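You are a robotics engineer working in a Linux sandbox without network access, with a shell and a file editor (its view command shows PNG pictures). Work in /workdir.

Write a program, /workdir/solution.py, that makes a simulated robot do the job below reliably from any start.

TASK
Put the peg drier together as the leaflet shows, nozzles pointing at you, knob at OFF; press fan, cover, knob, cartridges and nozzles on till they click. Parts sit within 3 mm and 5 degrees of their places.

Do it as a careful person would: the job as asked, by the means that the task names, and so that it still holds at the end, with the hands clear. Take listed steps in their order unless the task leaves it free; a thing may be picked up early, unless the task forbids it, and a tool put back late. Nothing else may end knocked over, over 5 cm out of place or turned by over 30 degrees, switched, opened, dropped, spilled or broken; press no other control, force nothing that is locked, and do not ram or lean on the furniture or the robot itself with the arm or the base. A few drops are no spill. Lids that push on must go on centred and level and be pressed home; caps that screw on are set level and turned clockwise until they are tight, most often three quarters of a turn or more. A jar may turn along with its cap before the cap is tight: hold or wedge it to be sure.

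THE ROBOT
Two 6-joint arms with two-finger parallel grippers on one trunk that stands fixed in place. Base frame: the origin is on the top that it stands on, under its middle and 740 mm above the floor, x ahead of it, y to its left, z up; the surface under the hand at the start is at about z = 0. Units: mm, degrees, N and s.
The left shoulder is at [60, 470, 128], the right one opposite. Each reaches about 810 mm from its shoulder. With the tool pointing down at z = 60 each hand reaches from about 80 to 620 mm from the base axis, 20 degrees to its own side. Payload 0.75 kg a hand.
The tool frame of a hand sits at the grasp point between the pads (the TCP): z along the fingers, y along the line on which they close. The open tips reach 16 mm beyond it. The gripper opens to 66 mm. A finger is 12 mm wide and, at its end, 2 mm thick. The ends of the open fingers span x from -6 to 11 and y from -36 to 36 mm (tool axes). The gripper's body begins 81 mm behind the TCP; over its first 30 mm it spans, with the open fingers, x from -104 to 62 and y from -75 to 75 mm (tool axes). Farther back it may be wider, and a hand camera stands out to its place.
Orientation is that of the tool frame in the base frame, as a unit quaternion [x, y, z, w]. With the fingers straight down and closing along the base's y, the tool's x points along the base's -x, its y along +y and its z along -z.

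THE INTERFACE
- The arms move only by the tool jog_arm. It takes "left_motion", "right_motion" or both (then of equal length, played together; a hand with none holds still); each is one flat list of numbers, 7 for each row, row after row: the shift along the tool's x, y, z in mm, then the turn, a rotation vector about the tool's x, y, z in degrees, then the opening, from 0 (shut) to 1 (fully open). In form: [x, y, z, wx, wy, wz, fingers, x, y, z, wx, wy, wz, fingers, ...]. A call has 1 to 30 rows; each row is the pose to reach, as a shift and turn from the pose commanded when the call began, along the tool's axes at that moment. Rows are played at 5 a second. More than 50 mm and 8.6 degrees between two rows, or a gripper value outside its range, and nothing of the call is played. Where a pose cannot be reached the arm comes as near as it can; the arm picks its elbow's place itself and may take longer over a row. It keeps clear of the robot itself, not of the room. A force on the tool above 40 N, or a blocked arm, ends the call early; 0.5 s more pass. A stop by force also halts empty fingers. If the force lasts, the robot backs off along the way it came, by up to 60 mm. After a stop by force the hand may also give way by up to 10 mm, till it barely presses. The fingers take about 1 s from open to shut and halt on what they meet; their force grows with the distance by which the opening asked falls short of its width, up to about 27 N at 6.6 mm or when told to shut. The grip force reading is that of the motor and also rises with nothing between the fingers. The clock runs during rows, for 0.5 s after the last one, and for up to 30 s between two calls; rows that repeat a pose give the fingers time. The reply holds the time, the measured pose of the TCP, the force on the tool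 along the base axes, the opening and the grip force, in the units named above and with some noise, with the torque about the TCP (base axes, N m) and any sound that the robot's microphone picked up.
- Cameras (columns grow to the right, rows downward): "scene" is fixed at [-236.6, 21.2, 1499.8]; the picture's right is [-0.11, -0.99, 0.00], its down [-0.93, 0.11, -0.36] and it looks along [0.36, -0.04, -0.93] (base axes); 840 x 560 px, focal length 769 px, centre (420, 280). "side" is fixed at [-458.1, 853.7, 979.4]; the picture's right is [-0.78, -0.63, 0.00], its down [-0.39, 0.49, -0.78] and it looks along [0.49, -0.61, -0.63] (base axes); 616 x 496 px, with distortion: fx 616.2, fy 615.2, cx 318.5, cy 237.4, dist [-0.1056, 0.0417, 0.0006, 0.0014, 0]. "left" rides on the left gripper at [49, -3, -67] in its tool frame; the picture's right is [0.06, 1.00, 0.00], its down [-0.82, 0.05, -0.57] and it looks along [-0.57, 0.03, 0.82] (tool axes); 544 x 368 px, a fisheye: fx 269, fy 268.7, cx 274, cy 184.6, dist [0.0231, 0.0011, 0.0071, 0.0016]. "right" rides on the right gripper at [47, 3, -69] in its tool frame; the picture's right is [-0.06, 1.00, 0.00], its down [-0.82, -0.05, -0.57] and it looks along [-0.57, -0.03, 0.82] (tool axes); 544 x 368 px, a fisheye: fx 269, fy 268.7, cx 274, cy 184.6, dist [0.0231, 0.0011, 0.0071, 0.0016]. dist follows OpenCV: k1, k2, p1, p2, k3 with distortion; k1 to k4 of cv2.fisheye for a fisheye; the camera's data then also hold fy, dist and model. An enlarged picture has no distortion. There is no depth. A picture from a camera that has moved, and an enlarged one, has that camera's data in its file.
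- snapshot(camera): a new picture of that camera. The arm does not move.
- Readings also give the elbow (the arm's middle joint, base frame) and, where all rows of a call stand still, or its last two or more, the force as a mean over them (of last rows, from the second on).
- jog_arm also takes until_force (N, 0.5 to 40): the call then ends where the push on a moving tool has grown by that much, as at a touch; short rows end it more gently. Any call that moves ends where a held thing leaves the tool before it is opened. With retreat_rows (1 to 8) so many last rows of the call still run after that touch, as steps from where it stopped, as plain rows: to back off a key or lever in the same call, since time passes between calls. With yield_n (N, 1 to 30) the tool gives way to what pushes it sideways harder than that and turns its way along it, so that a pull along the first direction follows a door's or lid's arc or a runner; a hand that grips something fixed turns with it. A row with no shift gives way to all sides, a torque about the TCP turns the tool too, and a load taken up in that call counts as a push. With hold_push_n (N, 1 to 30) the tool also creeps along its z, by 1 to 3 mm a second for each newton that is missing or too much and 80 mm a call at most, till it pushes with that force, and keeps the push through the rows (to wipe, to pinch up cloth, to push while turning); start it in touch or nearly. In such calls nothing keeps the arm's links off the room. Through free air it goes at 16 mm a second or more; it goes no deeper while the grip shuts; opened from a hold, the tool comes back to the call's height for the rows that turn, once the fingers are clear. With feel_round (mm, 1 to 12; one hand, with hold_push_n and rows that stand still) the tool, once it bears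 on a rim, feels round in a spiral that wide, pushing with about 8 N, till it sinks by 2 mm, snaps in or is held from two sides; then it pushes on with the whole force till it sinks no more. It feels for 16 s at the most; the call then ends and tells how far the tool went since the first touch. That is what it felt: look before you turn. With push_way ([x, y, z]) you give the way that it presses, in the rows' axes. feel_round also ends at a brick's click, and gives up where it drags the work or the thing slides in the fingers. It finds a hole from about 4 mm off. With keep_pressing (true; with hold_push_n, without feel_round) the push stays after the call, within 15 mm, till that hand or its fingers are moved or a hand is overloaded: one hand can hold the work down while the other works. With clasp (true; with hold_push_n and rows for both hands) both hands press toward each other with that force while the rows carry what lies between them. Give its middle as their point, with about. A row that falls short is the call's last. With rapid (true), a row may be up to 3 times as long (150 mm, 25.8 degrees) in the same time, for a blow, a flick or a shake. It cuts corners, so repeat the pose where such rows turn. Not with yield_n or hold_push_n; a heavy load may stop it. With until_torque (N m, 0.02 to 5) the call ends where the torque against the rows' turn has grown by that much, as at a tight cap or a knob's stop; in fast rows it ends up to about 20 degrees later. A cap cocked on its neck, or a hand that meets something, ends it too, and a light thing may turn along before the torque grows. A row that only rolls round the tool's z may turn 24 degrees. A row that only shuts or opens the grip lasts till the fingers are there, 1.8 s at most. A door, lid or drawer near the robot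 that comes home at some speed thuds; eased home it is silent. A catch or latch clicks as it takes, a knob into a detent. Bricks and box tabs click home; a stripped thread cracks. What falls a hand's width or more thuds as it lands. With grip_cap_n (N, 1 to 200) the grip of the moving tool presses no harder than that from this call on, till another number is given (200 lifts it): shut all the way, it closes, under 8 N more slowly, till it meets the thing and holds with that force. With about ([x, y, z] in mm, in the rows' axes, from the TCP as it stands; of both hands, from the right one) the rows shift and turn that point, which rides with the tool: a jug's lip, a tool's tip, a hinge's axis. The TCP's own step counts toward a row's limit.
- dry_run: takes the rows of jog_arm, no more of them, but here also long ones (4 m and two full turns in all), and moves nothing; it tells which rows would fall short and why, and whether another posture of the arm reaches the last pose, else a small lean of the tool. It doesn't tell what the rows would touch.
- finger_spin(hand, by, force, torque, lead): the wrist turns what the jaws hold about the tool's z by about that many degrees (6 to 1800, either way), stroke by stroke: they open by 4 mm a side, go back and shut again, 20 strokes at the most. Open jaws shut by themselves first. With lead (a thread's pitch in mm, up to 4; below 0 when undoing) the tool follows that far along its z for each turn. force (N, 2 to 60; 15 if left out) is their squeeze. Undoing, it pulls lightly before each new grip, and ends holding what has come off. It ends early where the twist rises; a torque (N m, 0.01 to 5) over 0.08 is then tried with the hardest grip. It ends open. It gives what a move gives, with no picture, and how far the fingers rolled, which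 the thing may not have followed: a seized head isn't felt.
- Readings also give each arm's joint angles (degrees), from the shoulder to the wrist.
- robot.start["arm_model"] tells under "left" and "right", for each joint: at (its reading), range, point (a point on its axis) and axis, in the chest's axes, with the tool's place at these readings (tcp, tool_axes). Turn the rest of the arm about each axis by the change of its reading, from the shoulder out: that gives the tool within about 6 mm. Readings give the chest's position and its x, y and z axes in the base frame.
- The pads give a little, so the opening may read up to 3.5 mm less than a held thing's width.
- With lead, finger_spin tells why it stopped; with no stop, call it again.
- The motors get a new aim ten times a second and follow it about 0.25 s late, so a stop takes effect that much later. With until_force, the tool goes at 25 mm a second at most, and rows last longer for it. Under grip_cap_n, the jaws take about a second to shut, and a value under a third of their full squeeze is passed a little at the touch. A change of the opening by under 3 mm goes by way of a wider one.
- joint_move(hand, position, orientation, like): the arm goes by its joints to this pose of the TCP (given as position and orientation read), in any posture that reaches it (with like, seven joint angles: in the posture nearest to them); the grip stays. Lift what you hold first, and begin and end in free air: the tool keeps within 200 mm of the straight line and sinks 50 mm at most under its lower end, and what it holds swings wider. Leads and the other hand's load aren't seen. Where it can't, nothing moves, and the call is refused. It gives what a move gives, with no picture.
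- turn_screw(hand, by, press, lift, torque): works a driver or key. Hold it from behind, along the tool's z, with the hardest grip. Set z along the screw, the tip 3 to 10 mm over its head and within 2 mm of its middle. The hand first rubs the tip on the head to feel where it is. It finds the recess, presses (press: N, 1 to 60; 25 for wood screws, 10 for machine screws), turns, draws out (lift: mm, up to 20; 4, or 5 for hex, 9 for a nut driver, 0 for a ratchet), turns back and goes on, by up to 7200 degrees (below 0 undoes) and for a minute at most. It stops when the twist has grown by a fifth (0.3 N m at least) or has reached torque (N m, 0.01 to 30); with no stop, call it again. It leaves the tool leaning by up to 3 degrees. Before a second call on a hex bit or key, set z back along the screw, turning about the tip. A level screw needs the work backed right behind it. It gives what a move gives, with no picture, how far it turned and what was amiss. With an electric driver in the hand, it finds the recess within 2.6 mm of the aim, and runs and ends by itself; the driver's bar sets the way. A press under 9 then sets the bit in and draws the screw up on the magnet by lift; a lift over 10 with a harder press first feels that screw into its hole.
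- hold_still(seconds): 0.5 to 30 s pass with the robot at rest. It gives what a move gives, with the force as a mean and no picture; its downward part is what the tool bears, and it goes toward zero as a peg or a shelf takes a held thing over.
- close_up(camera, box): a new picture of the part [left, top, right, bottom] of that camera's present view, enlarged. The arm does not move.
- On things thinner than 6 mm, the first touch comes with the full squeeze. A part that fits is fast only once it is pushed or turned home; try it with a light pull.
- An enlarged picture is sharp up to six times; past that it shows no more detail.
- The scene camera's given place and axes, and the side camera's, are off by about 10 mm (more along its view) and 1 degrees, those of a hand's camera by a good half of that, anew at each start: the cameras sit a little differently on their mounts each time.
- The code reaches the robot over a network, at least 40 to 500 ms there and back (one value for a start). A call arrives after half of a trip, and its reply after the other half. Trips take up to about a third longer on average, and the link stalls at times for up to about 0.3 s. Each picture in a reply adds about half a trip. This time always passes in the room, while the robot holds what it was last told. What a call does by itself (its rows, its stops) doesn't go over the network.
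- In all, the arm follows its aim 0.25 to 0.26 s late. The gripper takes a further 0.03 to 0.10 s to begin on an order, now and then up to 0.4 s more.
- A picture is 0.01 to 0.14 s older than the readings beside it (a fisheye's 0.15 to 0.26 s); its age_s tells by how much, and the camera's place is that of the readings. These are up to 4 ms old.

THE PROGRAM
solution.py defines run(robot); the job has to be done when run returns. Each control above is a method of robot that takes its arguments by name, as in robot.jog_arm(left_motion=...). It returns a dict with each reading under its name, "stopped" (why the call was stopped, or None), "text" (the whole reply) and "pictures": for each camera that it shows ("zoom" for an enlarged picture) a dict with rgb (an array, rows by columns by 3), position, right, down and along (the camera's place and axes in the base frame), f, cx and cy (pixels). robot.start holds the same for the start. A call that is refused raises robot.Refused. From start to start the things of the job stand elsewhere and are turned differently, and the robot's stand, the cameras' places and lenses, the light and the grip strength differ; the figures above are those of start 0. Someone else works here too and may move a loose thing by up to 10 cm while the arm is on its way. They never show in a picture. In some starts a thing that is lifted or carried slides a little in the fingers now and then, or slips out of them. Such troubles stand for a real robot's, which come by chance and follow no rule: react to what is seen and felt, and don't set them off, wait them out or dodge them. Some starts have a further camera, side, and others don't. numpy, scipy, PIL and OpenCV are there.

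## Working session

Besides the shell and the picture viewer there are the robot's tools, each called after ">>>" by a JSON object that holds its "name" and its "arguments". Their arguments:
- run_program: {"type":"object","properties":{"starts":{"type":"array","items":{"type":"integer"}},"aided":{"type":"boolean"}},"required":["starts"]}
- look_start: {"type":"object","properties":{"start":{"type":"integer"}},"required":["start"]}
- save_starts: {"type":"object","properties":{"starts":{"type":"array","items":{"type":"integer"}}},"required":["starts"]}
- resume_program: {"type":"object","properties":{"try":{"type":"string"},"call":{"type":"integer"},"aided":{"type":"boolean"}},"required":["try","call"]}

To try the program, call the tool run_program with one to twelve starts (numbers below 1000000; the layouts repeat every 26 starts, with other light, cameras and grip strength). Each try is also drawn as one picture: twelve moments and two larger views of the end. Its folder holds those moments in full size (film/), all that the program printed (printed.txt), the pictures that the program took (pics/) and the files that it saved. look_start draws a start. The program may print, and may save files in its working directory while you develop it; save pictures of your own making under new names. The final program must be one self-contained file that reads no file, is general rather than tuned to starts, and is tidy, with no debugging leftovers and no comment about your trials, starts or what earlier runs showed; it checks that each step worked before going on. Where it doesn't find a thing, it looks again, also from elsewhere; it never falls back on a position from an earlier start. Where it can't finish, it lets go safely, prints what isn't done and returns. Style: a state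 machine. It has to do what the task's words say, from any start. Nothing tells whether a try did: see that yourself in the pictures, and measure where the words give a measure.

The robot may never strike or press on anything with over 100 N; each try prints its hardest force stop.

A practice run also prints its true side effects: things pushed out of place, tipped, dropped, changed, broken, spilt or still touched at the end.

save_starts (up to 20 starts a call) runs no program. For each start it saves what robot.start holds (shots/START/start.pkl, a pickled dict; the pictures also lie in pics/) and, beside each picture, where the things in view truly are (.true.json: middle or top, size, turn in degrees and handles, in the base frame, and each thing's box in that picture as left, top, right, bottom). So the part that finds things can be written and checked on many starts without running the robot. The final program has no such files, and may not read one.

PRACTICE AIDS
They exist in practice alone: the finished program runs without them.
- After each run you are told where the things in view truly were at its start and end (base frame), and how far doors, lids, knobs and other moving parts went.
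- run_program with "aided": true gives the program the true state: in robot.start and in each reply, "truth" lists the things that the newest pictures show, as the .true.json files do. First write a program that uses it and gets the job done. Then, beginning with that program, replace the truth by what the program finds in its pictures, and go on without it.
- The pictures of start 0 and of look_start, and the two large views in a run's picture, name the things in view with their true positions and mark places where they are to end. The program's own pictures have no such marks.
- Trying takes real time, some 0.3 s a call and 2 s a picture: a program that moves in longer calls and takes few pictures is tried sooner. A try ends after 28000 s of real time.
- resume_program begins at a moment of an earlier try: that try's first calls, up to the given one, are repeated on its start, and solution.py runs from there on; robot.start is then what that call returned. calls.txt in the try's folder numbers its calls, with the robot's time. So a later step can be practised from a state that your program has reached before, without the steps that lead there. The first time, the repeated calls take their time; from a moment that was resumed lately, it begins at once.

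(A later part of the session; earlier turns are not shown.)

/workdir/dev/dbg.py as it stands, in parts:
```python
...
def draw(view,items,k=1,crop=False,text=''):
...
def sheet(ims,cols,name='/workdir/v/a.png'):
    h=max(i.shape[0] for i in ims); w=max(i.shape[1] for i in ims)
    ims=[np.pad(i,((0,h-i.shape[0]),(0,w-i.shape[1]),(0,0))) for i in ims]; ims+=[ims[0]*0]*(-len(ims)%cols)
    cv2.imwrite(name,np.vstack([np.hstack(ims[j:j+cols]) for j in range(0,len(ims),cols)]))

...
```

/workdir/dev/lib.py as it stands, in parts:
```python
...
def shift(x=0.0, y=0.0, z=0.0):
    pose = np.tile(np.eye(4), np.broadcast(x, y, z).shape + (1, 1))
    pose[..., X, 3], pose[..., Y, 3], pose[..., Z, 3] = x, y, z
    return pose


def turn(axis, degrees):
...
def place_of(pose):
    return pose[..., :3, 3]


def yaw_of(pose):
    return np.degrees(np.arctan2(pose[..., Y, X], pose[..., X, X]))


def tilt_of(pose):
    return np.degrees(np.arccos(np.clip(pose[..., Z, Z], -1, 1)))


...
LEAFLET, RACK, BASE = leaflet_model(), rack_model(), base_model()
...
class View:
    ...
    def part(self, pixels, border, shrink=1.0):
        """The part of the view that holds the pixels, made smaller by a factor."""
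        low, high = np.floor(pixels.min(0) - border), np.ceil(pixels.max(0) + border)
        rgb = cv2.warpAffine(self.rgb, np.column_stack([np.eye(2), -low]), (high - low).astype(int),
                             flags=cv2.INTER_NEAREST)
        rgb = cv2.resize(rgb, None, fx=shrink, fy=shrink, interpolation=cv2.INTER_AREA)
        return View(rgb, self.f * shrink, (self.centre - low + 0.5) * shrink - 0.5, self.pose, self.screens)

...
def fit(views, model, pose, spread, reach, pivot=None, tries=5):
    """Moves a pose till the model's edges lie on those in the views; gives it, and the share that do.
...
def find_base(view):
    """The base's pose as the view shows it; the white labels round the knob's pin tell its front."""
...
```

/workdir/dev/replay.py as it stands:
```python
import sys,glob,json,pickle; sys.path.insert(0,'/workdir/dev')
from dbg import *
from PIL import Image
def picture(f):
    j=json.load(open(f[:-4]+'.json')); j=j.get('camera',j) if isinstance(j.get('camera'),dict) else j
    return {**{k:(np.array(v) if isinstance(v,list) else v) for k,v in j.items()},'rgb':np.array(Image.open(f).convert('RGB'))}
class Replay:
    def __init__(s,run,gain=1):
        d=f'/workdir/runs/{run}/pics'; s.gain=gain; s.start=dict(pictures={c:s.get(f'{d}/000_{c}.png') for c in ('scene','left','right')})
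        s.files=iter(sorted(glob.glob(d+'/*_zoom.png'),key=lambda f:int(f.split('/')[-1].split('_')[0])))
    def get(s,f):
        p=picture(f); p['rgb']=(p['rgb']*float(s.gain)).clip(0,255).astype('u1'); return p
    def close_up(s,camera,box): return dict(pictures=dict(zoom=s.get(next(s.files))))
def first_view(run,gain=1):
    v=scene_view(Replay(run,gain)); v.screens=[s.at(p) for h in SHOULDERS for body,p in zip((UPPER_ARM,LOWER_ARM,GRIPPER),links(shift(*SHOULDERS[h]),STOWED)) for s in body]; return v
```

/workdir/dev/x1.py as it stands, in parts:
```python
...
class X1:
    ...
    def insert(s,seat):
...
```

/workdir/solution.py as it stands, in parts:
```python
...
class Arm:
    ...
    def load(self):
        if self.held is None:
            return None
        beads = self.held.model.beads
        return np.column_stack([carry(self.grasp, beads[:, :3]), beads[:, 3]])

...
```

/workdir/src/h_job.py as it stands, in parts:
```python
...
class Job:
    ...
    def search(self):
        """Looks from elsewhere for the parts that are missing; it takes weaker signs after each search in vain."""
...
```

```bash
cd /workdir && cat src/h_job.py | head -330
```

```text
# ---------------------------------------------------------------- the job

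UP = np.array([0, 0, 1.0])
MOST_SETBACKS = 40
MOST_MOVES = 90
MOST_STROKES = 8
MOST_CORRECTIONS = 2


class State(Enum):
    CALIBRATE = auto()
    SURVEY = auto()
    SEARCH = auto()
    PLAN = auto()
    TURN_BASE = auto()
    EXAMINE = auto()
    APPROACH = auto()
    DRAG = auto()
    PICK = auto()
    SET_DOWN = auto()
    LINE_UP = auto()
    ENTER = auto()
    PRESS = auto()
    CHECK = auto()
    CORRECT = auto()
    RECOVER = auto()
    LOOK_IN = auto()
    INSPECT = auto()
    GIVE_UP = auto()
    DONE = auto()


def halo(points, border):
    """The points, pushed out from their middle by a border."""
    return points + border * unit(points - (points.min(0) + points.max(0)) / 2)


def likeliest_offset(misses):
    """Where an opening most likely lies, given the offsets at which a part stood on its rim."""
    grid = np.array(list(product(np.arange(-3.6, 3.7, 0.3), repeat=2)))
    belief = np.exp(-norm(grid) / 1.1)
    for miss in misses:
        belief *= 1 - 0.92 * np.exp(-(norm(grid - miss) / 0.9) ** 4)
    return grid[(np.exp(-(norm(grid[:, None] - grid) / 0.8) ** 2) @ belief).argmax()]


class Job:
    """The state machine: each state is the method of its name, and gives the next state."""

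    def __init__(self, robot):
        self.robot, self.world = robot, World()
        self.arms = [Arm(robot, side) for side in SHOULDERS]
        self.planner = Planner(self.world, self.arms)
        self.rough_room = TRUNK + [CLUTTER]
        self.scene_error, self.dazzled = np.eye(4), white_of(robot.start["pictures"]["scene"]).max() > 225
        self.calibrated, self.troubles = False, (Setback, robot.Refused, ValueError)
        self.move, self.stroke, self.goal, self.misses = NO_MOVE, None, None, []
        self.setbacks = self.moves = self.strokes = self.searches = self.line_ups = self.checks = 0

    def run(self):
        state = State.CALIBRATE
        while state is not State.DONE:
            try:
                state = getattr(self, state.name.lower())()
            except self.troubles as trouble:
                print(f"{state.name}: {trouble}")
                self.blame(state)
                state = State.RECOVER if self.setbacks < MOST_SETBACKS else State.GIVE_UP

    def blame(self, state):
        """Counts a setback, and makes the planner shun the pose of the hand at which it came."""
        self.setbacks += 1
        if state in (State.APPROACH, State.DRAG, State.PICK):
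            self.planner.failures.append((self.move.arm, self.move.tool))
        elif state in (State.SET_DOWN, State.LINE_UP, State.ENTER, State.PRESS, State.CHECK, State.CORRECT):
            self.planner.failures.append((self.move.arm, self.tool_for(0)))

    # -------- moving and looking

    def obstacles(self, arm):
        others = [solid for other in self.arms if other is not arm for solid in other.solids()]
        return (self.rough_room or self.world.obstacles()) + others

    def travel(self, arm, joints):
        arm.travel(joints, self.obstacles(arm))

    def stow(self, but=None):
        for arm in sorted(self.arms, key=lambda arm: -arm.tool[Z, 3]):
            if arm is not but and np.abs(arm.joints - STOWED).max() > 5:
                self.travel(arm, STOWED)

    def overview(self, swung=None):
        """A view from the scene camera, with the arms stowed or with one swung in to show what it hid."""
        self.stow(but=swung)
        if swung:
            self.travel(swung, SWUNG_IN[swung.side])
        view = scene_view(self.robot)
        view.pose, view.screens = self.scene_error @ view.pose, [solid for arm in self.arms for solid in arm.solids()]
        return view

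    def hand_view(self, place):
        """A wide view of a place on the table from the nearest hand that can be brought over it, if any."""
        for arm in sorted(self.arms, key=lambda arm: norm(place_of(arm.foot) - place)):
            self.stow(but=arm)
            postures, leans = viewpoints(arm, place, 400 - 40 * (self.searches % 3), self.obstacles(arm))
            if len(postures):
                self.travel(arm, postures[(leans + 0.1 * norm(postures - arm.joints)).argmin()])
                return arm.look(place + ring(230))
        return None

    def further_views(self):
        """Yields views from above with each arm swung in, then from the hands' cameras all over the table."""
        world, eye = self.world, self.robot.start["pictures"]["scene"]["position"]
        if not self.dazzled:
            yield from map(self.overview, sorted(self.arms, key=lambda arm: norm(place_of(arm.foot) - eye)))
        grid = [np.array([x, y, 0.0]) for y in (-420, -140, 140, 420) for x in (130, 380, 590)]
        places = [thing.middle for thing in world.refuted[-1:]] + [place_of(world.base.pose)] + grid
        yield from filter(None, map(self.hand_view, places))

    def look(self, arm, points, subject):
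        """A picture from the hand's camera, in which all things but the subject may block the sight."""
        view = arm.look(points)
        view.screens += self.world.things([subject])
        if arm.held and arm.held is not subject:
            view.screens += arm.carried.solids()
        return view

    def close_views(self, arm, thing):
        """Yields a view of a part from above and one from aside, if the arm can take them."""
        postures = viewpoints(arm, thing.middle, 190 + thing.model.radius, self.obstacles(arm), 15)[0]
        ways, last = unit(place_of(arm.tool_at(postures) @ arm.camera) - thing.middle), UP
        for apart in (0.0, 0.6) if len(postures) else ():
            chosen = (200 * np.abs(norm(ways - last) - apart) + 0.2 * norm(postures - arm.joints)).argmin()
            self.travel(arm, postures[chosen])
            last = ways[chosen]
            yield self.look(arm, thing.middle + ring(thing.model.radius + 45), thing)

    def sight(self, arm, thing):
        """Measures a resting part with the hand's camera; forgets it if it is not there."""
        view, model = self.look(arm, halo(thing.corners, 22), thing), thing.model
        guesses = [thing.pose]
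        if view.pose[Z, Z] < -0.4:
            turns = turn(Z, np.arange(-16, 17, 8.0) if model.period or not thing.upright else [0])
            guesses += search(view, model, shift(*thing.middle) @ turns @ shift(*-thing.middle) @ thing.pose, 20)[:1]
        pose, agreement = best_of(fit([view], model, guess, play_of(thing), 4, tries=6) for guess in guesses)
        if agreement < 0.7:
            crooked = fit([view], model, pose, [8, 8, 6, 6, 6, 10], 8, tries=10)
            pose, agreement = crooked if crooked[1] > 0.85 else (pose, agreement)
        if agreement < 0.55 or likeness(view, Thing(model, pose)) < 0.4:
            self.world.forget(thing)
            raise Setback(f"the {model.name} is not where it was")
        thing.pose, thing.examined = pose, True

    def measure_held(self, arm):
        """Measures how the part sits between the fingers, searching widely if it has slid."""
        model = arm.held.model
        if arm.opening < HOLDS[model].widths.min() - 8:
            raise Setback(f"the {model.name} slipped out")
        agreement = self.fit_held(arm, 10, [(0, 0)], [1.5, 2, 1.5, 0.5, 1.2, 0.8], 4)
        if agreement < 0.8:
            grasp, slips = arm.grasp, product(range(-36, 37, 9), np.array([0, -0.1, 0.1, -0.2, 0.2]) * model.height)
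            self.fit_held(arm, 35, slips, [6, 2, 6, 1, 8, 6], 8)
            better = self.fit_held(arm, 10, [(0, 0)], [3, 2, 3, 0.5, 3, 2], 4)
            arm.grasp, agreement = best_of([(grasp, agreement + 0.08), (arm.grasp, better)])
        if agreement < 0.55:
            raise Setback(f"the {model.name} does not show in the hand")

    def fit_held(self, arm, border, slips, spread, reach):
        """Fits the held part to a new picture, starting from each slip: a turn in the pads and a slide along it."""
        view = arm.look(halo(arm.carried.corners, border))
        pad = arm.tool @ shift(z=PAD)
        guesses = [pad @ turn(Y, angle) @ inv(pad) @ arm.carried.pose @ shift(z=slide) for angle, slide in slips]
        pose, agreement = best_of(fit([view], arm.held.model, guess, spread, reach, pad, 1 + 5 // len(guesses))
                                  for guess in guesses)
        arm.grasp = inv(arm.tool) @ pose
        return agreement

    def measure_base(self, arm, point):
        """The base's pose as the hand's camera sees it round a point."""
        base, pivot = self.world.base, shift(point[X], point[Y], DECK)
        view = self.look(arm, np.vstack([carry(pivot, ring(115)), point + ring(40)]), base)
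        pose, agreement = fit([view], BASE, base.pose, [3, 3, 0.4, 0.2, 0.2, 0.8], 4, pivot)
        if agreement < 0.75:
            pose, agreement = best_of([(pose, agreement + 0.1),
                                       fit([view], BASE, base.pose, [15, 15, 0.4, 0.2, 0.2, 5], 14, pivot, 15)])
        if agreement < 0.65:
            raise Setback("the base is not where it was")
        if agreement > 0.85 or norm(motion_of(inv(base.pose) @ pose) * [1, 1, 0, 0, 0, 2]) > 4:
            base.pose = level(pose, DECK)
        return pose

    def measure_seat(self, arm, seat):
        """The base's pose, bent so that the seat's opening lies where the hand's camera sees it."""
        world = self.world
        spot = world.base.pose @ shift(*place_of(seat.pose)[:2])
        mouth = shift(z=seat.pose[Z, 3] + seat.entry) @ spot
        if seat.model not in (TUBE, NOZZLE):
            return self.measure_base(arm, place_of(mouth))
        model, guess, tilt = (COLLAR, spot, 0.1) if seat.model is TUBE else (TUBE, shift(z=-20) @ spot, 0.6)
        view = arm.look(carry(mouth, np.vstack([ring(40, 10), ring(40, -30)])))
        view.screens += arm.carried.solids() + world.beside(spot)
        pose, agreement = fit([view], model, guess, [4, 4, 0.3, tilt, tilt, 0.1], 6, mouth, 12)
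        if agreement < 0.55:
            raise Setback(f"the seat for the {seat.model.name} is not where it was")
        return pose @ inv(guess) @ world.base.pose

    def askew(self, degrees):
        """Whether the base's front looks past the robot by more than this."""
        return abs(wrap(yaw_of(self.world.base.pose) - FACING)) > degrees

    def height(self):
        """How far the held part is above its seat."""
        return self.move.arm.carried.pose[Z, 3] - self.goal[Z, 3]

    def offset(self):
        """How far the held part is beside its seat."""
        return (place_of(self.move.arm.carried.pose) - place_of(self.goal))[:2]

    def tool_for(self, height, offset=(0, 0)):
        """The tool's pose that holds the part so far above and beside its goal."""
        return shift(*offset, height) @ self.goal @ inv(self.move.arm.grasp)

    def touch_down(self, arm, height):
        """Lowers the held part in small steps till it bears on something near this height, or is well past it."""
        stalls = 0
        while self.height() > height - 5 and stalls < np.clip(2 + (self.height() - height) // 2, 2, 4):
            before = self.height()
            arm.lower(1.5)
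            stalls = stalls + 1 if before - self.height() < 0.5 else 0

    def take(self):
        """Moves the open hand onto the part and shuts it."""
        arm, thing, choice, hold, tool = attrgetter("arm", "thing", "choice", "hold", "tool")(self.move)
        arm.line(tool @ shift(z=-36), 10)
        arm.home_in(tool @ shift(z=-16), PAD_POINT, tool[:3, Z], 1.0)
        arm.ease(tool @ shift(z=-8), PAD_POINT)
        arm.ease(tool, PAD_POINT)
        arm.set_grip(0)
        if abs(arm.opening + 1.5 - hold.widths[choice[1]]) > 4:
            thing.examined = False
            raise Setback(f"the fingers did not shut on the {thing.model.name}")
        pad = shift(z=PAD)
        slip = motion_of(inv(arm.tool @ pad) @ tool @ pad) * [1, 0, 1, 0, 1, np.isfinite(hold.widths).all()]
        arm.grasp = pad @ pose_of(slip) @ inv(pad) @ inv(hold.grasps[choice])
        arm.held = self.world.in_hand = thing
        self.world.loose.remove(thing)

    def let_go(self, arm, pose):
        """Opens the hand while it bears down lightly, and draws it back from the part, which stays at the pose."""
        thing, hold = arm.held, HOLDS[arm.held.model]
        arm.press(arm.tool, place_of(arm.grasp), 3)
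        arm.set_grip(hold.opening)
        self.drop_claim(arm)
        thing.pose = pose
        self.world.loose.append(thing)
        arm.line(arm.tool @ shift(z=-hold.back), 9, 0.3)

    def drop_claim(self, arm):
        arm.held, self.world.in_hand = None, None

    # -------- states: finding out

    def calibrate(self):
        """Finds the base, and corrects both arms and the scene camera by looking at it."""
        world, sightings = self.world, []
        for arm in self.arms:
            arm.take_command()
        view = self.overview()
        seen = find_base(view)
        world.base.pose = level(seen, DECK)
        world.find_room(view)
        self.rough_room = TRUNK + [CLUTTER] + [solid.grown(25) for solid in world.walls() + world.leaflet.solids()]
        for arm in self.arms:
            self.stow(but=arm)
            for joints in calibration_postures(arm, place_of(world.base.pose), self.obstacles(arm)):
                self.travel(arm, joints)
                close = arm.look(world.base.corners)
                sightings += [Sighting(arm, arm.joints - arm.offsets, close)]
                sightings[-1].measure(world.base, 80)
                adjust(sightings, world.base, 0.75)
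        if not reconcile(sightings, world.base):
            raise Setback("the sightings of the base do not agree")
        self.scene_error = world.base.pose @ inv(seen) @ self.scene_error
        self.calibrated = True
        return State.SURVEY

    def survey(self):
        """Finds everything from above; a dazzled scene camera leaves the rack and the parts to the hands' cameras."""
        world, view = self.world, self.overview()
        world.follow_base(view)
        if self.rough_room:
            world.find_room(view)
            world.find_rack(self.dazzled and self.hand_view(RACK_SIDE) or view)
        for arm in self.arms:
            arm.bounds = world.walls() + TRUNK + world.leaflet.solids()
        if not self.dazzled:
            world.review(view)
            world.find_parts(view)
        return State.SEARCH

    def search(self):
        """Looks from elsewhere for the parts that are missing; it takes weaker signs after each search in vain."""
        world, views = self.world, self.further_views()
        self.rough_room = world.obstacles() + [CLUTTER]
        while not world.complete and (view := next(views, None)):
            world.find_parts(view)
        self.searches = 0 if world.complete else self.searches + 1
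        world.caution, self.rough_room = CAUTION / (1 + self.searches ** 2), None
        return State.PLAN

    def plan(self):
        """Chooses what to do next."""
        world = self.world
        self.moves, self.line_ups, self.checks, self.misses = self.moves + 1, 0, 0, []
        step = next((step for step in world.steps if not all(seat.filled for seat in step)), None)
        if self.moves > MOST_MOVES:
            return State.GIVE_UP
        if world.in_hand:
            self.move = self.planner.put_away(self.move)
            return State.GIVE_UP if self.move is NO_MOVE else State.SET_DOWN
        collars_free = not any(thing.model is TRAY for thing in world.seated)
        if self.askew(8 if self.strokes and not world.seated else 20) and collars_free and self.strokes < MOST_STROKES:
            move, self.stroke = self.planner.next_for_base()
            if self.stroke:
                return State.TURN_BASE
            if move is NO_MOVE:
                self.strokes += 3
                world.doubt()
```

```bash
cd /workdir
cat > dev/y1.py <<'E'
import sys; sys.path.insert(0,'/workdir/dev')
from replay import *
v=first_view('034_start380'); print(v.size,v.f,v.eye)
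coarse=v.part(np.array([(0,0),v.size]),0,1/3)
gs=search(v,LEAFLET,shift(520,0,0)@turn(Z,np.arange(-120,-59,2.0)),200,v.screens)[:4]
ims=[]
for g in gs:
    p,a=fit([coarse],LEAFLET,g,[10,10,.3,.2,.2,2],8,tries=2)
    print(place_of(g),yaw_of(g),place_of(p),yaw_of(p),a)
    ims.append(draw(coarse,[(LEAFLET,p)]))
b=find_base(v); print('base',place_of(b),yaw_of(b),tilt_of(b))
sheet(ims[:2],1)
E
python dev/y1.py; sed -n 330,700p src/h_job.py
```

```text
[2232 1539] 814.2499999999999 [-75.7 -16.  651.4]
[517.5 -67.5   0. ] -96.00000000000001 [517.12 -65.88  -0.02] -95.69657614253713 0.3105817064642906
[520. -65.   0.] -98.0 [520.16 -66.23  -0.02] -96.91923950466885 0.28549057462563115
[515. -70.   0.] -94.0 [513.63 -68.76   0.  ] -94.24704679692627 0.279176258482039
[510.  -72.5   0. ] -92.0 [506.52 -79.91  -0.06] -91.43062406675263 0.32232785410213965
base [384.58 -26.73  41.68] -87.15329865259146 1.2197509429707623
                world.doubt()
                raise Setback("there is no way to turn the base")
        elif step is None:
            return State.INSPECT
        else:
            move = self.planner.next_move(step)
        if move is NO_MOVE:
            self.setbacks += MOST_SETBACKS // 8
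            world.doubt(step[0].model)
            raise Setback(f"no {step[0].model.name} can be brought to its place")
        self.move = move
        self.stow(but=move.arm)
        return State.APPROACH if move.thing.upright or move.thing.examined else State.EXAMINE

    def examine(self):
        """Finds out from two sides how a part lies."""
        thing = self.move.thing
        thing.examined = True
        views = list(self.close_views(self.move.arm, thing))
        guesses = [guess.pose for view in views
                   for _, guess in self.world.explanations(view, thing.model, view.pixels(thing.middle), [])]
        if views and not confirm(views, thing, [thing.pose, *guesses]):
            self.world.forget(thing)
            raise Setback(f"the {thing.model.name} is not where it was")
        return State.PLAN

    # -------- states: handling

    def turn_base(self):
        """Grips two opposite collars and takes the base along its path, pulling the harder the more it lags."""
        (path, tools), self.strokes = self.stroke, self.strokes + 1
        self.stow(but=self.arms[0])
        for arm in self.arms:
            arm.grip = COLLAR_OPENING / FULL_OPENING
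            self.travel(arm, arm.solve(tools[arm][0]))
            tool = level(self.measure_base(arm, place_of(tools[arm][1])), DECK) @ inv(path[0]) @ tools[arm][1]
            if norm(place_of(tool) - place_of(tools[arm][1])) > 20:
                raise Setback("the base is not where it was")
            arm.line(shift(z=28) @ tool, 10)
            arm.home_in(shift(z=6) @ tool, PAD_POINT, -UP, 1.0)
            arm.ease(shift(z=3) @ tool, PAD_POINT)
            arm.ease(tool, PAD_POINT)
            arm.set_grip(0)
        grips = {arm: inv(path[0]) @ arm.tool for arm in self.arms}
        pulls = {arm: np.array([0, 0, 2.0]) for arm in self.arms}
        for pose in [*path[1:], path[-1], path[-1]]:
            if any(abs(arm.opening - 32) > 4 for arm in self.arms):
                raise Setback("the fingers are not on the collars")
            jog_together({arm: arm.drag(pose @ grips[arm], pulls[arm]) for arm in self.arms})
            self.world.base.pose = pose
            for arm in self.arms:
                pulls[arm][:2] = 0.8 * pulls[arm][:2] - 0.25 * arm.miss(pose @ grips[arm], PAD_POINT)[:2]
        for arm in self.arms:
            arm.play([arm.command_for(arm.joints, 0)])
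        for arm in self.arms:
            arm.set_grip(COLLAR_OPENING)
            arm.line(shift(z=50) @ arm.tool, 8)
        return State.SURVEY

    def approach(self):
        """Brings the open hand before the part and looks at it."""
        move, planned = self.move, self.move.thing.pose
        move.arm.grip = move.hold.opening / FULL_OPENING
        self.travel(move.arm, move.arm.solve(move.tool @ shift(z=-move.hold.back)))
        self.sight(move.arm, move.thing)
        if norm(motion_of(inv(planned) @ move.thing.pose)) > 12:
            return State.PLAN
        return State.DRAG if move.dragged else State.PICK

    def drag(self):
        """Hooks the fingers into a tray and pulls it clear of what hems it in."""
        arm, thing, tool = self.move.arm, self.move.thing, self.move.tool
        pull = place_of(self.move.goal) - place_of(thing.pose)
        arm.line(tool @ shift(z=-20), 10)
        arm.ease(tool, PAD_POINT)
        arm.line(shift(*pull + HOOK_PLAY * unit(pull)) @ tool, 5)
        thing.pose = self.move.goal
        arm.line(self.move.tool, 8)
        arm.line(self.move.tool @ shift(z=-HOOK.back), 9)
        self.sight(arm, thing)
        return State.PLAN

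    def pick(self):
        """Grips the part and lifts it."""
        arm = self.move.arm
        self.take()
        arm.line(shift(z=45) @ arm.tool, 8)
        arm.clicked = False
        return State.LINE_UP if self.move.seat else State.SET_DOWN

    def set_down(self):
        """Stands or lays the held part on the table."""
        arm, thing, self.goal = self.move.arm, self.move.thing, self.move.goal
        self.travel(arm, arm.solve(self.tool_for(40)))
        with suppress(Setback):
            self.measure_held(arm)
        arm.line(self.tool_for(14), 9)
        arm.ease(self.tool_for(5), place_of(arm.grasp))
        self.touch_down(arm, 0)
        self.let_go(arm, shift(*self.offset()) @ self.goal)
        self.sight(arm, thing)
        return State.PLAN

    def line_up(self):
        """Holds the part beside its seat and measures the one against the other."""
        arm, seat, world = self.move.arm, self.move.seat, self.world
        self.goal, self.line_ups = world.base.pose @ self.move.goal, self.line_ups + 1
        if self.line_ups > 3:
            raise Setback(f"the {seat.model.name} does not go home")
        posture, shown = self.peek(arm, seat)
        self.travel(arm, posture)
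        self.measure_held(arm)
        if shown > 0.1:
            self.goal = self.measure_seat(arm, seat) @ self.move.goal
        arm.line(self.tool_for(seat.entry + 22), 10)
        return State.ENTER

    def peek(self, arm, seat):
        """A posture over the seat, so far aside that the camera sees past the part, and the share of it that shows."""
        offsets = np.vstack([ring(distance, height, 12) for distance in (20, 35, 50, 75, 105) for height in (0, 45)])
        offsets = np.vstack([offsets, np.zeros(3)])
        tools = shift(*offsets.T) @ self.tool_for(seat.entry + 30)
        joints = arm.solve(tools)
        joints, tools, offsets = (each[slack(joints) > -2] for each in (joints, tools, offsets))
        if not len(joints):
            raise Setback(f"the {arm.side} arm cannot reach the seat")
        gaps = arm.gaps(joints, self.obstacles(arm), load=arm.load(), limit=12)
        edges = carry(self.goal, ring(16, seat.entry))
        if seat.model not in (TUBE, NOZZLE):
            edges = carry(self.world.base.pose, BASE.marks["bright"][:, :3])
            edges = edges[norm(edges - place_of(self.goal)).argsort()[:240:4]]
        in_hand = [solid.at(inv(arm.tool)) for solid in arm.fingers() + arm.carried.solids()]
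        around = self.world.beside(self.goal)
        shown = np.array([arm.sees(carry(inv(tool), edges), in_hand + [solid.at(inv(tool)) for solid in around]).mean()
                          for tool in tools])
        best = (gaps / 6 + 1.5 * np.sqrt(shown) + 6 * shown.clip(0, 0.2) - norm(offsets) / 120).argmax()
        return joints[best], shown[best]

    def enter(self):
        """Lowers the part into the seat's opening, trying beside it where it stands on the rim."""
        arm, entry, misses = self.move.arm, self.move.seat.entry, self.misses
        for _ in range(3 + self.line_ups):
            offset = likeliest_offset(misses)
            arm.ease(self.tool_for(entry + 16, offset), place_of(arm.grasp))
            if misses:
                self.measure_held(arm)
            arm.home_in(self.tool_for(entry, offset), place_of(arm.grasp), -UP, 0.35)
            if norm(self.offset() - offset) < 2.2:
                self.touch_down(arm, entry)
                if self.height() < entry - 3 or arm.clicked:
                    return State.PRESS
                misses.append(self.offset())
        arm.line(self.tool_for(entry + 30), 8)
        return State.LINE_UP

    def press(self):
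        """Pushes the part down, harder where it does not give, till it clicks or is home."""
        arm, seat, force = self.move.arm, self.move.seat, 0
        offset = self.offset()
        while force < (28 if seat.clicks else 14) and not arm.clicked:
            before = self.height()
            if force:
                arm.press(self.tool_for(before - 3.5, (offset + self.offset()) / 2), place_of(arm.grasp), force)
            else:
                arm.lower(3.5)
            if before - self.height() < 1:
                if not seat.clicks and force and self.height() < seat.slack:
                    break
                force += 5
        if not arm.clicked and self.height() > seat.slack:
            arm.line(self.tool_for(seat.entry + 30, self.offset()), 6)
            return State.LINE_UP
        return State.CHECK

    def check(self):
        """Lets go of the part and measures how it sits."""
        arm, thing, seat, home = self.move.arm, self.move.thing, self.move.seat, self.goal
        self.checks += 1
        if arm.held:
            self.let_go(arm, home)
        if seat.model in (NOZZLE, FILTER) and self.checks <= MOST_CORRECTIONS:
            self.face(arm, thing)
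        view = self.look(arm, halo(thing.corners, 14), thing)
        pose, agreement = best_of(fit([view], seat.model, shift(z=height) @ home, [2, 2, 1, 2, 2, 4], 4, home, 6)
                                  for height in (0, seat.entry))
        thing.pose = pose if agreement > 0.5 else home
        tilt = tilt_of(thing.pose)
        rise = thing.pose[Z, 3] - home[Z, 3] + 25 * np.radians(tilt)
        shows_home = (agreement > 0.5 or seat.model is FAN) and rise < seat.slack and tilt < 4.5
        if not (arm.clicked or shows_home):
            raise Setback(f"the {seat.model.name} does not sit in its place")
        twist = abs(wrap(yaw_of(thing.pose) - yaw_of(home))) * (seat.model in (KNOB, NOZZLE))
        crooked = max(twist, (tilt - 1.5) * (seat.model is NOZZLE)) > 2.5 + 20 * max(0.9 - agreement, 0)
        if self.checks <= MOST_CORRECTIONS and (crooked or seat.clicks and not arm.clicked):
            return State.CORRECT
        self.world.loose.remove(thing)
        seat.filled, arm.clicked = True, False
        return State.PLAN

    def face(self, arm, thing):
        """Moves the camera if it sees a nozzle from the side or the filter from above, where a turn hardly shows."""
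        axis, bound = (X, 0.6) if thing.model is NOZZLE else (Z, 0.8)

        def blindness(tools):
            return np.abs(unit(place_of(tools @ arm.camera) - thing.middle) @ thing.pose[:3, axis]) / (1 - bound)

        if blindness(arm.tool) > bound / (1 - bound):
            postures = viewpoints(arm, thing.middle, 170, self.obstacles(arm), 15)[0]
            if len(postures):
                costs = 130 * blindness(arm.tool_at(postures)) + norm(postures - arm.joints)
                self.travel(arm, postures[costs.argmin()])

    def correct(self):
        """Grips the seated part again, to set it straight and to press it home."""
        arm = self.move.arm
        self.travel(arm, arm.solve(self.move.tool @ shift(z=-self.move.hold.back)))
        self.take()
        arm.press(self.tool_for(self.height(), self.offset()), place_of(arm.grasp), 5)
        return State.PRESS

    # -------- states: recovering and ending

    def recover(self):
        """Takes each hand back from whatever it touches."""
        for arm in self.arms:
            arm.settle()
            if arm.held and arm.clicked and self.line_ups:
                return State.CHECK
            if arm.held and arm.opening < HOLDS[arm.held.model].widths.min() - 8:
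                self.drop_claim(arm)
            if not arm.held and arm.grip == 0:
                arm.set_grip(max(arm.opening + 15, COLLAR_OPENING))
            if not self.rough_room:
                arm.back_off(self.obstacles(arm))
        if self.checks and self.move.arm.clicked:
            return State.CHECK
        if self.move.seat and not self.move.seat.filled and self.world.lost(self.move.thing):
            return State.LOOK_IN
        return State.SURVEY if self.calibrated else State.CALIBRATE

    def look_in(self):
        """Looks whether a lost part has dropped into the seat that it was meant for, straight or tipped."""
        arm, seat = self.move.arm, self.move.seat
        thing, self.move, self.checks = self.world.at_seat(seat), NO_MOVE, 0
        self.stow(but=arm)
        views = list(self.close_views(arm, thing))
        tips = pose_of([(0, 0, 0, x, y, 0) for x, y in ((0, 0), (22, 0), (-22, 0), (0, 22), (0, -22))])
        guesses = [thing.pose @ shift(z=height) @ tip for height in np.linspace(0, seat.entry, 4) for tip in tips]
        if not (views and confirm(views, thing, guesses)):
            return State.SURVEY
        self.world.loose.append(thing)
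        return State.PLAN

    def inspect(self):
        """Takes the hands clear."""
        self.stow()
        print("Not done: turning the drier to the robot" if self.askew(20) else "The drier is put together.")
        return State.DONE

    def give_up(self):
        """Sets down what is held, takes the hands clear and tells what is not done."""
        for action in (self.recover, self.free_hand, self.stow):
            with suppress(*self.troubles):
                action()
        left = [seat.model.name for seat in self.world.seats if not seat.filled]
        print("Not done:", ", ".join(left) or "turning the drier to the robot")
        return State.DONE

    def free_hand(self):
        if self.world.in_hand:
            self.move = self.planner.put_away(self.move)
            if self.move is not NO_MOVE:
                self.set_down()


def run(robot):
    Job(robot).run()
```

View /workdir/v/a.png

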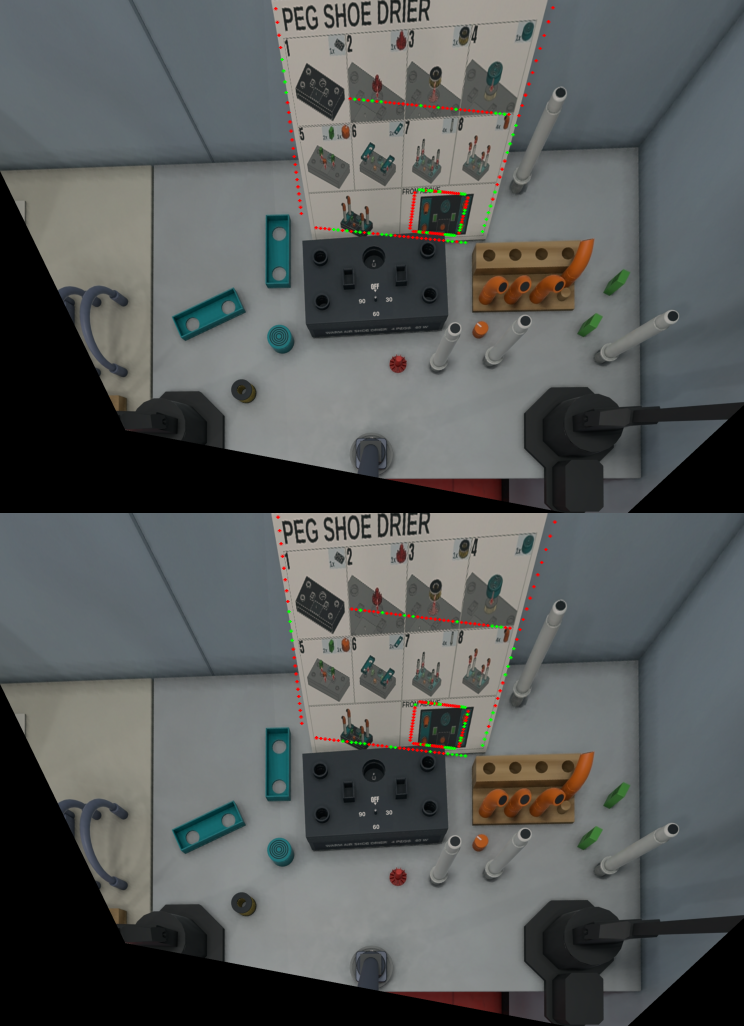

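```bash
cd /workdir && grep -n "def scene_view" -A40 solution.py; python - <<'E'
import glob,json,numpy as np
seen={}
for f in sorted(glob.glob('/workdir/runs/*/pics/000_scene.json'))+sorted(glob.glob('/workdir/shots/*/pics/000_scene.json')):
    n=f.split('/')[3].split('start')[-1]
    j=json.load(open(f)); seen[int(n)]=(j['position'],j['along'],j['f'])
for n in sorted(seen,key=lambda n:seen[n][0][2]): print(n,n%26,*seen[n])
E
```

```text
1002:def scene_view(robot, scale=0.8):
1003-    """Enlarged pictures of the table from the scene camera, joined into one that looks straight down."""
1004-    wide = robot.start["pictures"]["scene"]
1005-    camera = View.of(wide, camera_pose(wide), white_of(wide))
1006-    space = block((-130, 780), (-680, 640), (0, 170)).corners
1007-    ground = np.array([camera.point_at(pixel, 0) for pixel in camera.pixels(space)])
1008-    left, far, size = ground[:, Y].max(), ground[:, X].max(), (np.ptp(ground, axis=0)[[Y, X]] / scale).astype(int)
1009-    grid = np.mgrid[:size[1], :size[0]].astype(np.float32) * scale
1010-    spots = camera.pixels(np.dstack([far - grid[0], left - grid[1], 0 * grid[0]]))
1011-    pixels = camera.pixels(space).clip(0, camera.size)
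1012-    zoom = np.clip(camera.depths(np.array([300, 0, 0])) / camera.f / scale, 1.5, 3.5)
1013-    counts = np.ceil(np.ptp(pixels, axis=0) / camera.size * zoom - 0.2).astype(int)
1014-    cuts = [np.linspace(low, high, count + 1) for low, high, count in zip(pixels.min(0), pixels.max(0), counts)]
1015-    rgb = sample(wide["rgb"], spots) * 0
1016-    for (x0, x1), (y0, y1) in product(*(zip(cut, cut[1:]) for cut in cuts)):
1017-        inside = cv2.inRange(spots, (x0 - 0.5, y0 - 0.5), (x1 - 0.5, y1 - 0.5)) > 0
1018-        if inside.mean() > 0.002:
1019-            tile = close_up(robot, "scene", np.array([(x0 - 3, y0 - 3), (x1 + 3, y1 + 3)]))
1020-            within = (spots[inside] - camera.centre) * tile["f"] / camera.f + [tile["cx"] - 0.5, tile["cy"] - 0.5]
1021-            full = np.zeros_like(spots)
1022-            full[inside] = within
1023-            rgb[inside] = sample(tile["rgb"], full)[inside]
1024-    picture = {"rgb": rgb, "known": rgb.any(2, keepdims=True), "f": camera.eye[Z] / scale,
1025-               "cx": (left - camera.eye[Y]) / scale + 0.5, "cy": (far - camera.eye[X]) / scale + 0.5}
1026-    return View.of(picture, shift(*camera.eye) @ turn(Z, -90) @ turn(X, 180), white_of(wide))
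1027-
1028-
1029-# ---------------------------------------------------------------- finding things
1030-
1031-TRUNK = [lathe((30, 0), (30, 620)), block((-200, 60), (-105, 105), (590, 760))]
1032-FEET = [lathe((58, 0), (58, 30))] + [
1033-    solid.at(shift(x, y)) for x, y, _ in SHOULDERS.values()
1034-    for solid in (lathe((105, 0), (105, 22)), lathe((80, 0), (80, 175)), block((-200, 0), (-50, 50), (0, 75)))]
1035-GUARDS = [lathe((112, 0), (113, 88)).at(shift(x, y)) for x, y, _ in SHOULDERS.values()]
1036-FLOOR = block((-900, 1500), (-1200, 1500), (-60, -2))
1037-WALLS = [block((400, 900), (-1200, 1500), (0, 1500)), block((-1200, 900), (-1000, -600), (0, 1500)),
1038-         block((-900, 900), (640, 1500), (0, 300))]
1039-CLUTTER = block((-300, 900), (-900, 1500), (-60, 170))
1040-RACK_SIDE = np.array([400, -320, 0.0])
1041-LEAST_MERIT = 0.45
1042-CAUTION = 0.15
19 19 [-78.5, 1.9, 646.2] [0.5824, 0.0137, -0.8128] 338.5
380 16 [-75.7, -16.0, 651.4] [0.6216, -0.1171, -0.7745] 359.4
16 16 [-73.8, -12.2, 653.0] [0.6401, -0.0904, -0.7629] 377.6
315 3 [-137.4, -107.8, 1072.8] [0.4067, 0.0337, -0.9129] 769.3
29 3 [-90.1, -111.5, 1092.0] [0.3609, 0.0249, -0.9323] 769.3
175 19 [27.3, 273.0, 1094.0] [0.2669, -0.2159, -0.9392] 452.8
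55 3 [-29.2, -181.4, 1107.9] [0.2828, 0.0623, -0.9572] 663.4
150 20 [45.3, -385.9, 1108.1] [0.1993, 0.2672, -0.9428] 493.4
376 12 [-58.4, 95.2, 1109.5] [0.3814, -0.1163, -0.9171] 658.7
21 21 [-122.5, 85.7, 1109.9] [0.3372, -0.0803, -0.938] 586.0
211 3 [-36.2, -80.6, 1110.6] [0.327, -0.0059, -0.945] 769.3
142 12 [4.9, 187.3, 1110.8] [0.3061, -0.1992, -0.9309] 699.2
379 15 [-8.6, 217.0, 1111.3] [0.2732, -0.2058, -0.9397] 505.8
333 21 [-109.1, 124.5, 1111.3] [0.3192, -0.1229, -0.9397] 543.4
324 12 [-41.8, 113.9, 1112.3] [0.3699, -0.1321, -0.9196] 668.3
17 17 [-41.8, 100.4, 1115.7] [0.3021, -0.0339, -0.9527] 482.8
45 19 [10.8, 162.0, 1120.3] [0.2684, -0.1076, -0.9573] 463.8
327 15 [-88.7, 32.9, 1121.6] [0.3405, -0.0147, -0.9401] 603.4
59 7 [-16.7, 194.9, 1123.3] [0.2581, -0.1231, -0.9582] 529.7
215 7 [6.9, 223.8, 1124.3] [0.239, -0.146, -0.96] 526.5
328 16 [-2.1, -195.0, 1125.0] [0.3203, 0.1103, -0.9409] 715.7
140 10 [-14.8, -292.5, 1126.7] [0.3506, 0.1587, -0.923] 722.5
332 20 [-47.4, -171.0, 1127.9] [0.2299, 0.11, -0.967] 553.5
381 17 [15.7, -291.9, 1130.1] [0.3234, 0.2576, -0.9105] 610.1
385 21 [37.1, 264.0, 1130.1] [0.1563, -0.277, -0.9481] 487.4
15 15 [-27.8, 109.2, 1131.9] [0.2925, -0.0898, -0.952] 599.9
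32 6 [-34.8, 300.2, 1132.1] [0.3009, -0.2304, -0.9254] 526.3
228 20 [-42.0, -150.9, 1132.2] [0.2329, 0.0836, -0.9689] 581.2
139 9 [-6.4, 221.1, 1132.4] [0.2881, -0.172, -0.942] 479.9
374 10 [-39.6, -66.7, 1133.1] [0.3466, -0.039, -0.9372] 700.4
40 14 [-15.4, 111.5, 1133.1] [0.2709, -0.1816, -0.9453] 557.8
148 18 [45.9, 234.0, 1134.1] [0.2874, -0.2472, -0.9254] 490.1
367 3 [-95.8, -6.0, 1134.9] [0.379, 0.0069, -0.9254] 687.1
221 13 [-33.6, 297.3, 1135.2] [0.2775, -0.2009, -0.9395] 661.5
9 9 [-44.8, 160.9, 1137.9] [0.3295, -0.1232, -0.9361] 537.4
329 17 [1.7, -220.8, 1138.9] [0.3845, 0.1143, -0.916] 740.5
323 11 [85.1, 190.3, 1139.6] [0.2453, -0.197, -0.9492] 534.3
20 20 [18.1, 96.4, 1139.7] [0.2017, -0.1458, -0.9685] 448.4
11 11 [3.3, -142.7, 1140.0] [0.2904, 0.0239, -0.9566] 769.3
2 2 [-93.9, -36.6, 1140.5] [0.3389, 0.0133, -0.9407] 641.3
37 11 [35.6, 29.0, 1142.5] [0.2472, -0.1097, -0.9627] 563.4
4 4 [31.5, 182.9, 1143.5] [0.2046, -0.1312, -0.97] 470.2
66 14 [13.8, -189.7, 1143.5] [0.2538, 0.0886, -0.9632] 502.2
103 25 [-97.5, 164.7, 1145.0] [0.3195, -0.1286, -0.9388] 543.8
10 10 [-1.7, -198.9, 1145.2] [0.3145, 0.068, -0.9468] 740.6
14 14 [20.1, -179.7, 1147.0] [0.2478, 0.0801, -0.9655] 508.8
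371 7 [85.8, 181.3, 1149.5] [0.1715, -0.1166, -0.9783] 503.3
334 22 [4.0, -7.6, 1149.6] [0.2795, -0.0442, -0.9591] 562.0
345 7 [411.8, 192.3, 1149.8] [-0.1068, -0.1401, -0.9844] 597.5
314 2 [76.2, -10.3, 1149.8] [0.1863, -0.0584, -0.9808] 542.6
212 4 [-40.2, -53.1, 1151.4] [0.2688, 0.0338, -0.9626] 626.6
151 21 [31.2, 154.3, 1152.3] [0.1526, -0.1887, -0.9701] 473.5
18 18 [53.7, 182.0, 1152.7] [0.2783, -0.193, -0.9409] 506.3
22 22 [56.3, 71.7, 1154.8] [0.2409, -0.0863, -0.9667] 520.6
44 18 [58.6, 173.6, 1156.2] [0.2734, -0.1865, -0.9436] 507.6
383 19 [372.6, 131.0, 1156.5] [-0.0723, -0.1045, -0.9919] 604.1
210 2 [308.3, 31.4, 1160.1] [0.0136, -0.0781, -0.9969] 420.0
384 20 [64.8, -190.5, 1160.7] [0.1157, 0.1145, -0.9867] 487.3
373 9 [35.9, 156.0, 1161.7] [0.2145, -0.1544, -0.9644] 454.8
322 10 [50.5, 2.7, 1162.5] [0.2791, 0.0008, -0.9602] 605.0
226 18 [40.0, 118.4, 1165.4] [0.273, -0.1586, -0.9489] 521.1
378 14 [67.1, -128.3, 1165.6] [0.2068, 0.0458, -0.9773] 549.1
312 0 [-40.8, 206.6, 1168.4] [0.3249, -0.2318, -0.9169] 576.4
25 25 [-58.8, 104.4, 1170.1] [0.2827, -0.087, -0.9553] 549.9
39 13 [-42.0, 135.9, 1170.3] [0.2555, -0.1297, -0.9581] 613.2
26 0 [-29.9, 212.7, 1170.4] [0.3095, -0.2398, -0.9202] 562.1
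104 0 [-94.4, 97.7, 1170.9] [0.3557, -0.1117, -0.9279] 618.9
243 9 [475.2, 129.9, 1171.1] [-0.1767, -0.1267, -0.9761] 625.1
138 8 [-112.3, -388.8, 1171.2] [0.3101, 0.2868, -0.9064] 587.6
74 22 [74.5, -94.6, 1171.6] [0.2207, -0.0033, -0.9753] 593.2
54 2 [68.0, 84.1, 1174.7] [0.2181, -0.1324, -0.9669] 562.9
36 10 [79.7, -48.5, 1174.8] [0.2347, -0.049, -0.9708] 626.8
6 6 [-28.2, 93.7, 1178.7] [0.245, -0.0469, -0.9684] 534.7
366 2 [54.7, 19.6, 1179.4] [0.2309, -0.0111, -0.9729] 534.2
318 6 [-27.6, -76.2, 1182.3] [0.2664, 0.0078, -0.9638] 538.5
369 5 [-91.5, 57.3, 1182.6] [0.3204, -0.0557, -0.9456] 679.1
375 11 [347.9, 61.4, 1183.0] [-0.0149, -0.1664, -0.9859] 443.1
354 16 [449.1, 129.9, 1183.5] [-0.1001, -0.1739, -0.9797] 514.4
58 6 [-22.6, -67.9, 1184.2] [0.2537, 0.0037, -0.9673] 544.9
368 4 [249.5, 114.6, 1185.8] [-0.0125, -0.1164, -0.9931] 460.3
28 2 [151.4, 75.9, 1187.9] [0.1498, -0.1418, -0.9785] 540.3
13 13 [-1.3, -21.2, 1189.0] [0.1548, -0.0135, -0.9879] 621.1
326 14 [185.5, -95.6, 1189.3] [0.1109, -0.0104, -0.9938] 556.3
134 4 [309.5, 15.3, 1196.5] [-0.0379, -0.004, -0.9993] 645.7
31 5 [-80.4, -88.9, 1196.9] [0.3143, 0.013, -0.9492] 706.3
364 0 [6.9, 114.4, 1202.4] [0.2838, -0.1298, -0.9501] 571.1
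52 0 [-20.8, 45.3, 1202.9] [0.2848, -0.0671, -0.9562] 612.7
213 5 [-43.6, -189.2, 1204.0] [0.3126, 0.0753, -0.9469] 707.4
8 8 [-137.1, -261.3, 1205.4] [0.3244, 0.1548, -0.9332] 640.9
317 5 [-30.8, -111.5, 1213.1] [0.2759, 0.0161, -0.961] 715.6
382 18 [247.9, -9.7, 1214.1] [0.084, -0.039, -0.9957] 534.7
335 23 [-103.3, -293.3, 1214.3] [0.3155, 0.1495, -0.9371] 599.9
77 25 [348.4, -210.1, 1217.3] [-0.115, 0.15, -0.982] 434.0
387 23 [-121.7, -158.3, 1228.9] [0.2945, 0.0679, -0.9532] 702.1
79 1 [214.9, 81.4, 1230.6] [0.0063, -0.0756, -0.9971] 449.0
179 23 [-81.9, -208.9, 1237.0] [0.2752, 0.0917, -0.957] 645.3
23 23 [-102.6, -99.3, 1239.5] [0.2804, 0.0335, -0.9593] 711.8
5 5 [90.0, -87.8, 1242.9] [0.1555, 0.0101, -0.9878] 704.3
320 8 [-18.5, -127.5, 1244.6] [0.2131, 0.0037, -0.977] 673.3
102 24 [24.2, 292.9, 1249.8] [0.2136, -0.1489, -0.9655] 435.1
57 5 [274.7, -187.0, 1255.3] [0.003, 0.0979, -0.9952] 447.9
101 23 [91.3, 53.7, 1282.8] [0.1772, -0.0521, -0.9828] 626.5
232 24 [401.6, 68.7, 1289.0] [-0.0595, -0.0008, -0.9982] 441.7
24 24 [229.6, 134.6, 1297.0] [-0.0142, -0.0873, -0.9961] 494.8
178 22 [-100.8, 275.5, 1435.7] [0.3174, -0.2023, -0.9265] 717.0
63 11 [-194.9, 21.6, 1438.7] [0.3492, -0.0715, -0.9343] 769.3
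386 22 [-220.3, -184.2, 1439.3] [0.4142, 0.0533, -0.9086] 769.3
225 17 [-211.2, 23.9, 1440.4] [0.3242, -0.0494, -0.9447] 719.4
100 22 [-212.2, -150.7, 1444.8] [0.3833, 0.0328, -0.923] 769.3
321 9 [-157.5, 279.7, 1449.0] [0.302, -0.2197, -0.9277] 651.0
330 18 [-138.7, 268.5, 1449.7] [0.3316, -0.213, -0.9191] 684.7
147 17 [-156.8, -261.5, 1453.3] [0.3587, 0.1265, -0.9248] 769.3
71 19 [-117.4, 139.6, 1456.2] [0.2896, -0.0871, -0.9532] 673.1
370 6 [-252.1, 215.5, 1458.6] [0.3573, -0.1144, -0.927] 737.2
344 6 [-202.3, 296.6, 1460.0] [0.3401, -0.1644, -0.9259] 712.1
319 7 [-117.8, 188.2, 1463.1] [0.267, -0.0972, -0.9588] 750.4
43 17 [-134.7, 39.2, 1466.1] [0.2726, -0.0473, -0.961] 697.1
12 12 [-88.9, -285.1, 1467.5] [0.2948, 0.1309, -0.9465] 769.3
218 10 [-68.9, -376.8, 1469.0] [0.3071, 0.1783, -0.9348] 769.3
41 15 [-116.0, -197.6, 1473.7] [0.2657, 0.0482, -0.9629] 769.3
146 16 [-61.8, -229.1, 1473.9] [0.2602, 0.1357, -0.956] 769.3
3 3 [244.1, -360.3, 1474.2] [0.0006, 0.1853, -0.9827] 663.8
365 1 [-131.5, 297.3, 1474.9] [0.2864, -0.1828, -0.9405] 629.9
38 12 [-66.5, -272.2, 1476.3] [0.2774, 0.1225, -0.9529] 769.3
42 16 [-87.1, -108.4, 1476.8] [0.2895, 0.0276, -0.9568] 769.3
145 15 [-89.0, -233.5, 1478.2] [0.2455, 0.0742, -0.9666] 769.3
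107 3 [-104.8, 177.7, 1481.0] [0.2612, -0.1684, -0.9505] 769.3
208 0 [-248.5, 143.8, 1482.8] [0.3858, -0.1208, -0.9146] 769.3
33 7 [-42.2, -51.9, 1489.8] [0.2051, 0.0405, -0.9779] 769.3
162 6 [-132.1, 261.5, 1490.2] [0.2923, -0.1421, -0.9457] 691.6
352 14 [-66.1, -149.8, 1491.6] [0.2489, 0.0749, -0.9656] 725.6
372 8 [-185.9, 394.7, 1491.8] [0.2828, -0.2827, -0.9166] 769.3
377 13 [-179.9, 171.7, 1494.1] [0.2767, -0.1154, -0.954] 769.3
91 13 [-215.2, -7.4, 1495.3] [0.2795, -0.0064, -0.9601] 769.3
0 0 [-236.6, 21.2, 1499.8] [0.3619, -0.0413, -0.9313] 769.3
337 25 [-161.0, 100.2, 1508.1] [0.2929, -0.0823, -0.9526] 749.2
30 4 [170.1, 262.1, 1509.5] [0.057, -0.1804, -0.9819] 590.1
163 7 [153.8, -109.8, 1514.8] [0.0805, 0.0852, -0.9931] 769.3
7 7 [113.1, 94.6, 1516.9] [0.1039, -0.0386, -0.9938] 706.3
331 19 [284.0, 99.8, 1519.2] [-0.013, -0.0803, -0.9967] 627.3
336 24 [-317.6, 227.8, 1527.2] [0.3573, -0.0974, -0.9289] 671.6
316 4 [136.6, 142.9, 1529.4] [0.0932, -0.086, -0.9919] 584.8
154 24 [-149.5, 422.4, 1544.6] [0.2812, -0.2098, -0.9364] 602.3
35 9 [479.2, -89.1, 1548.5] [-0.1538, 0.0102, -0.988] 769.3
1 1 [217.0, 214.7, 1565.4] [0.0015, -0.1522, -0.9883] 630.7
34 8 [-156.3, 85.9, 1568.3] [0.2265, -0.0483, -0.9728] 761.2
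53 1 [279.9, 193.1, 1572.4] [-0.0208, -0.137, -0.9904] 647.8
```

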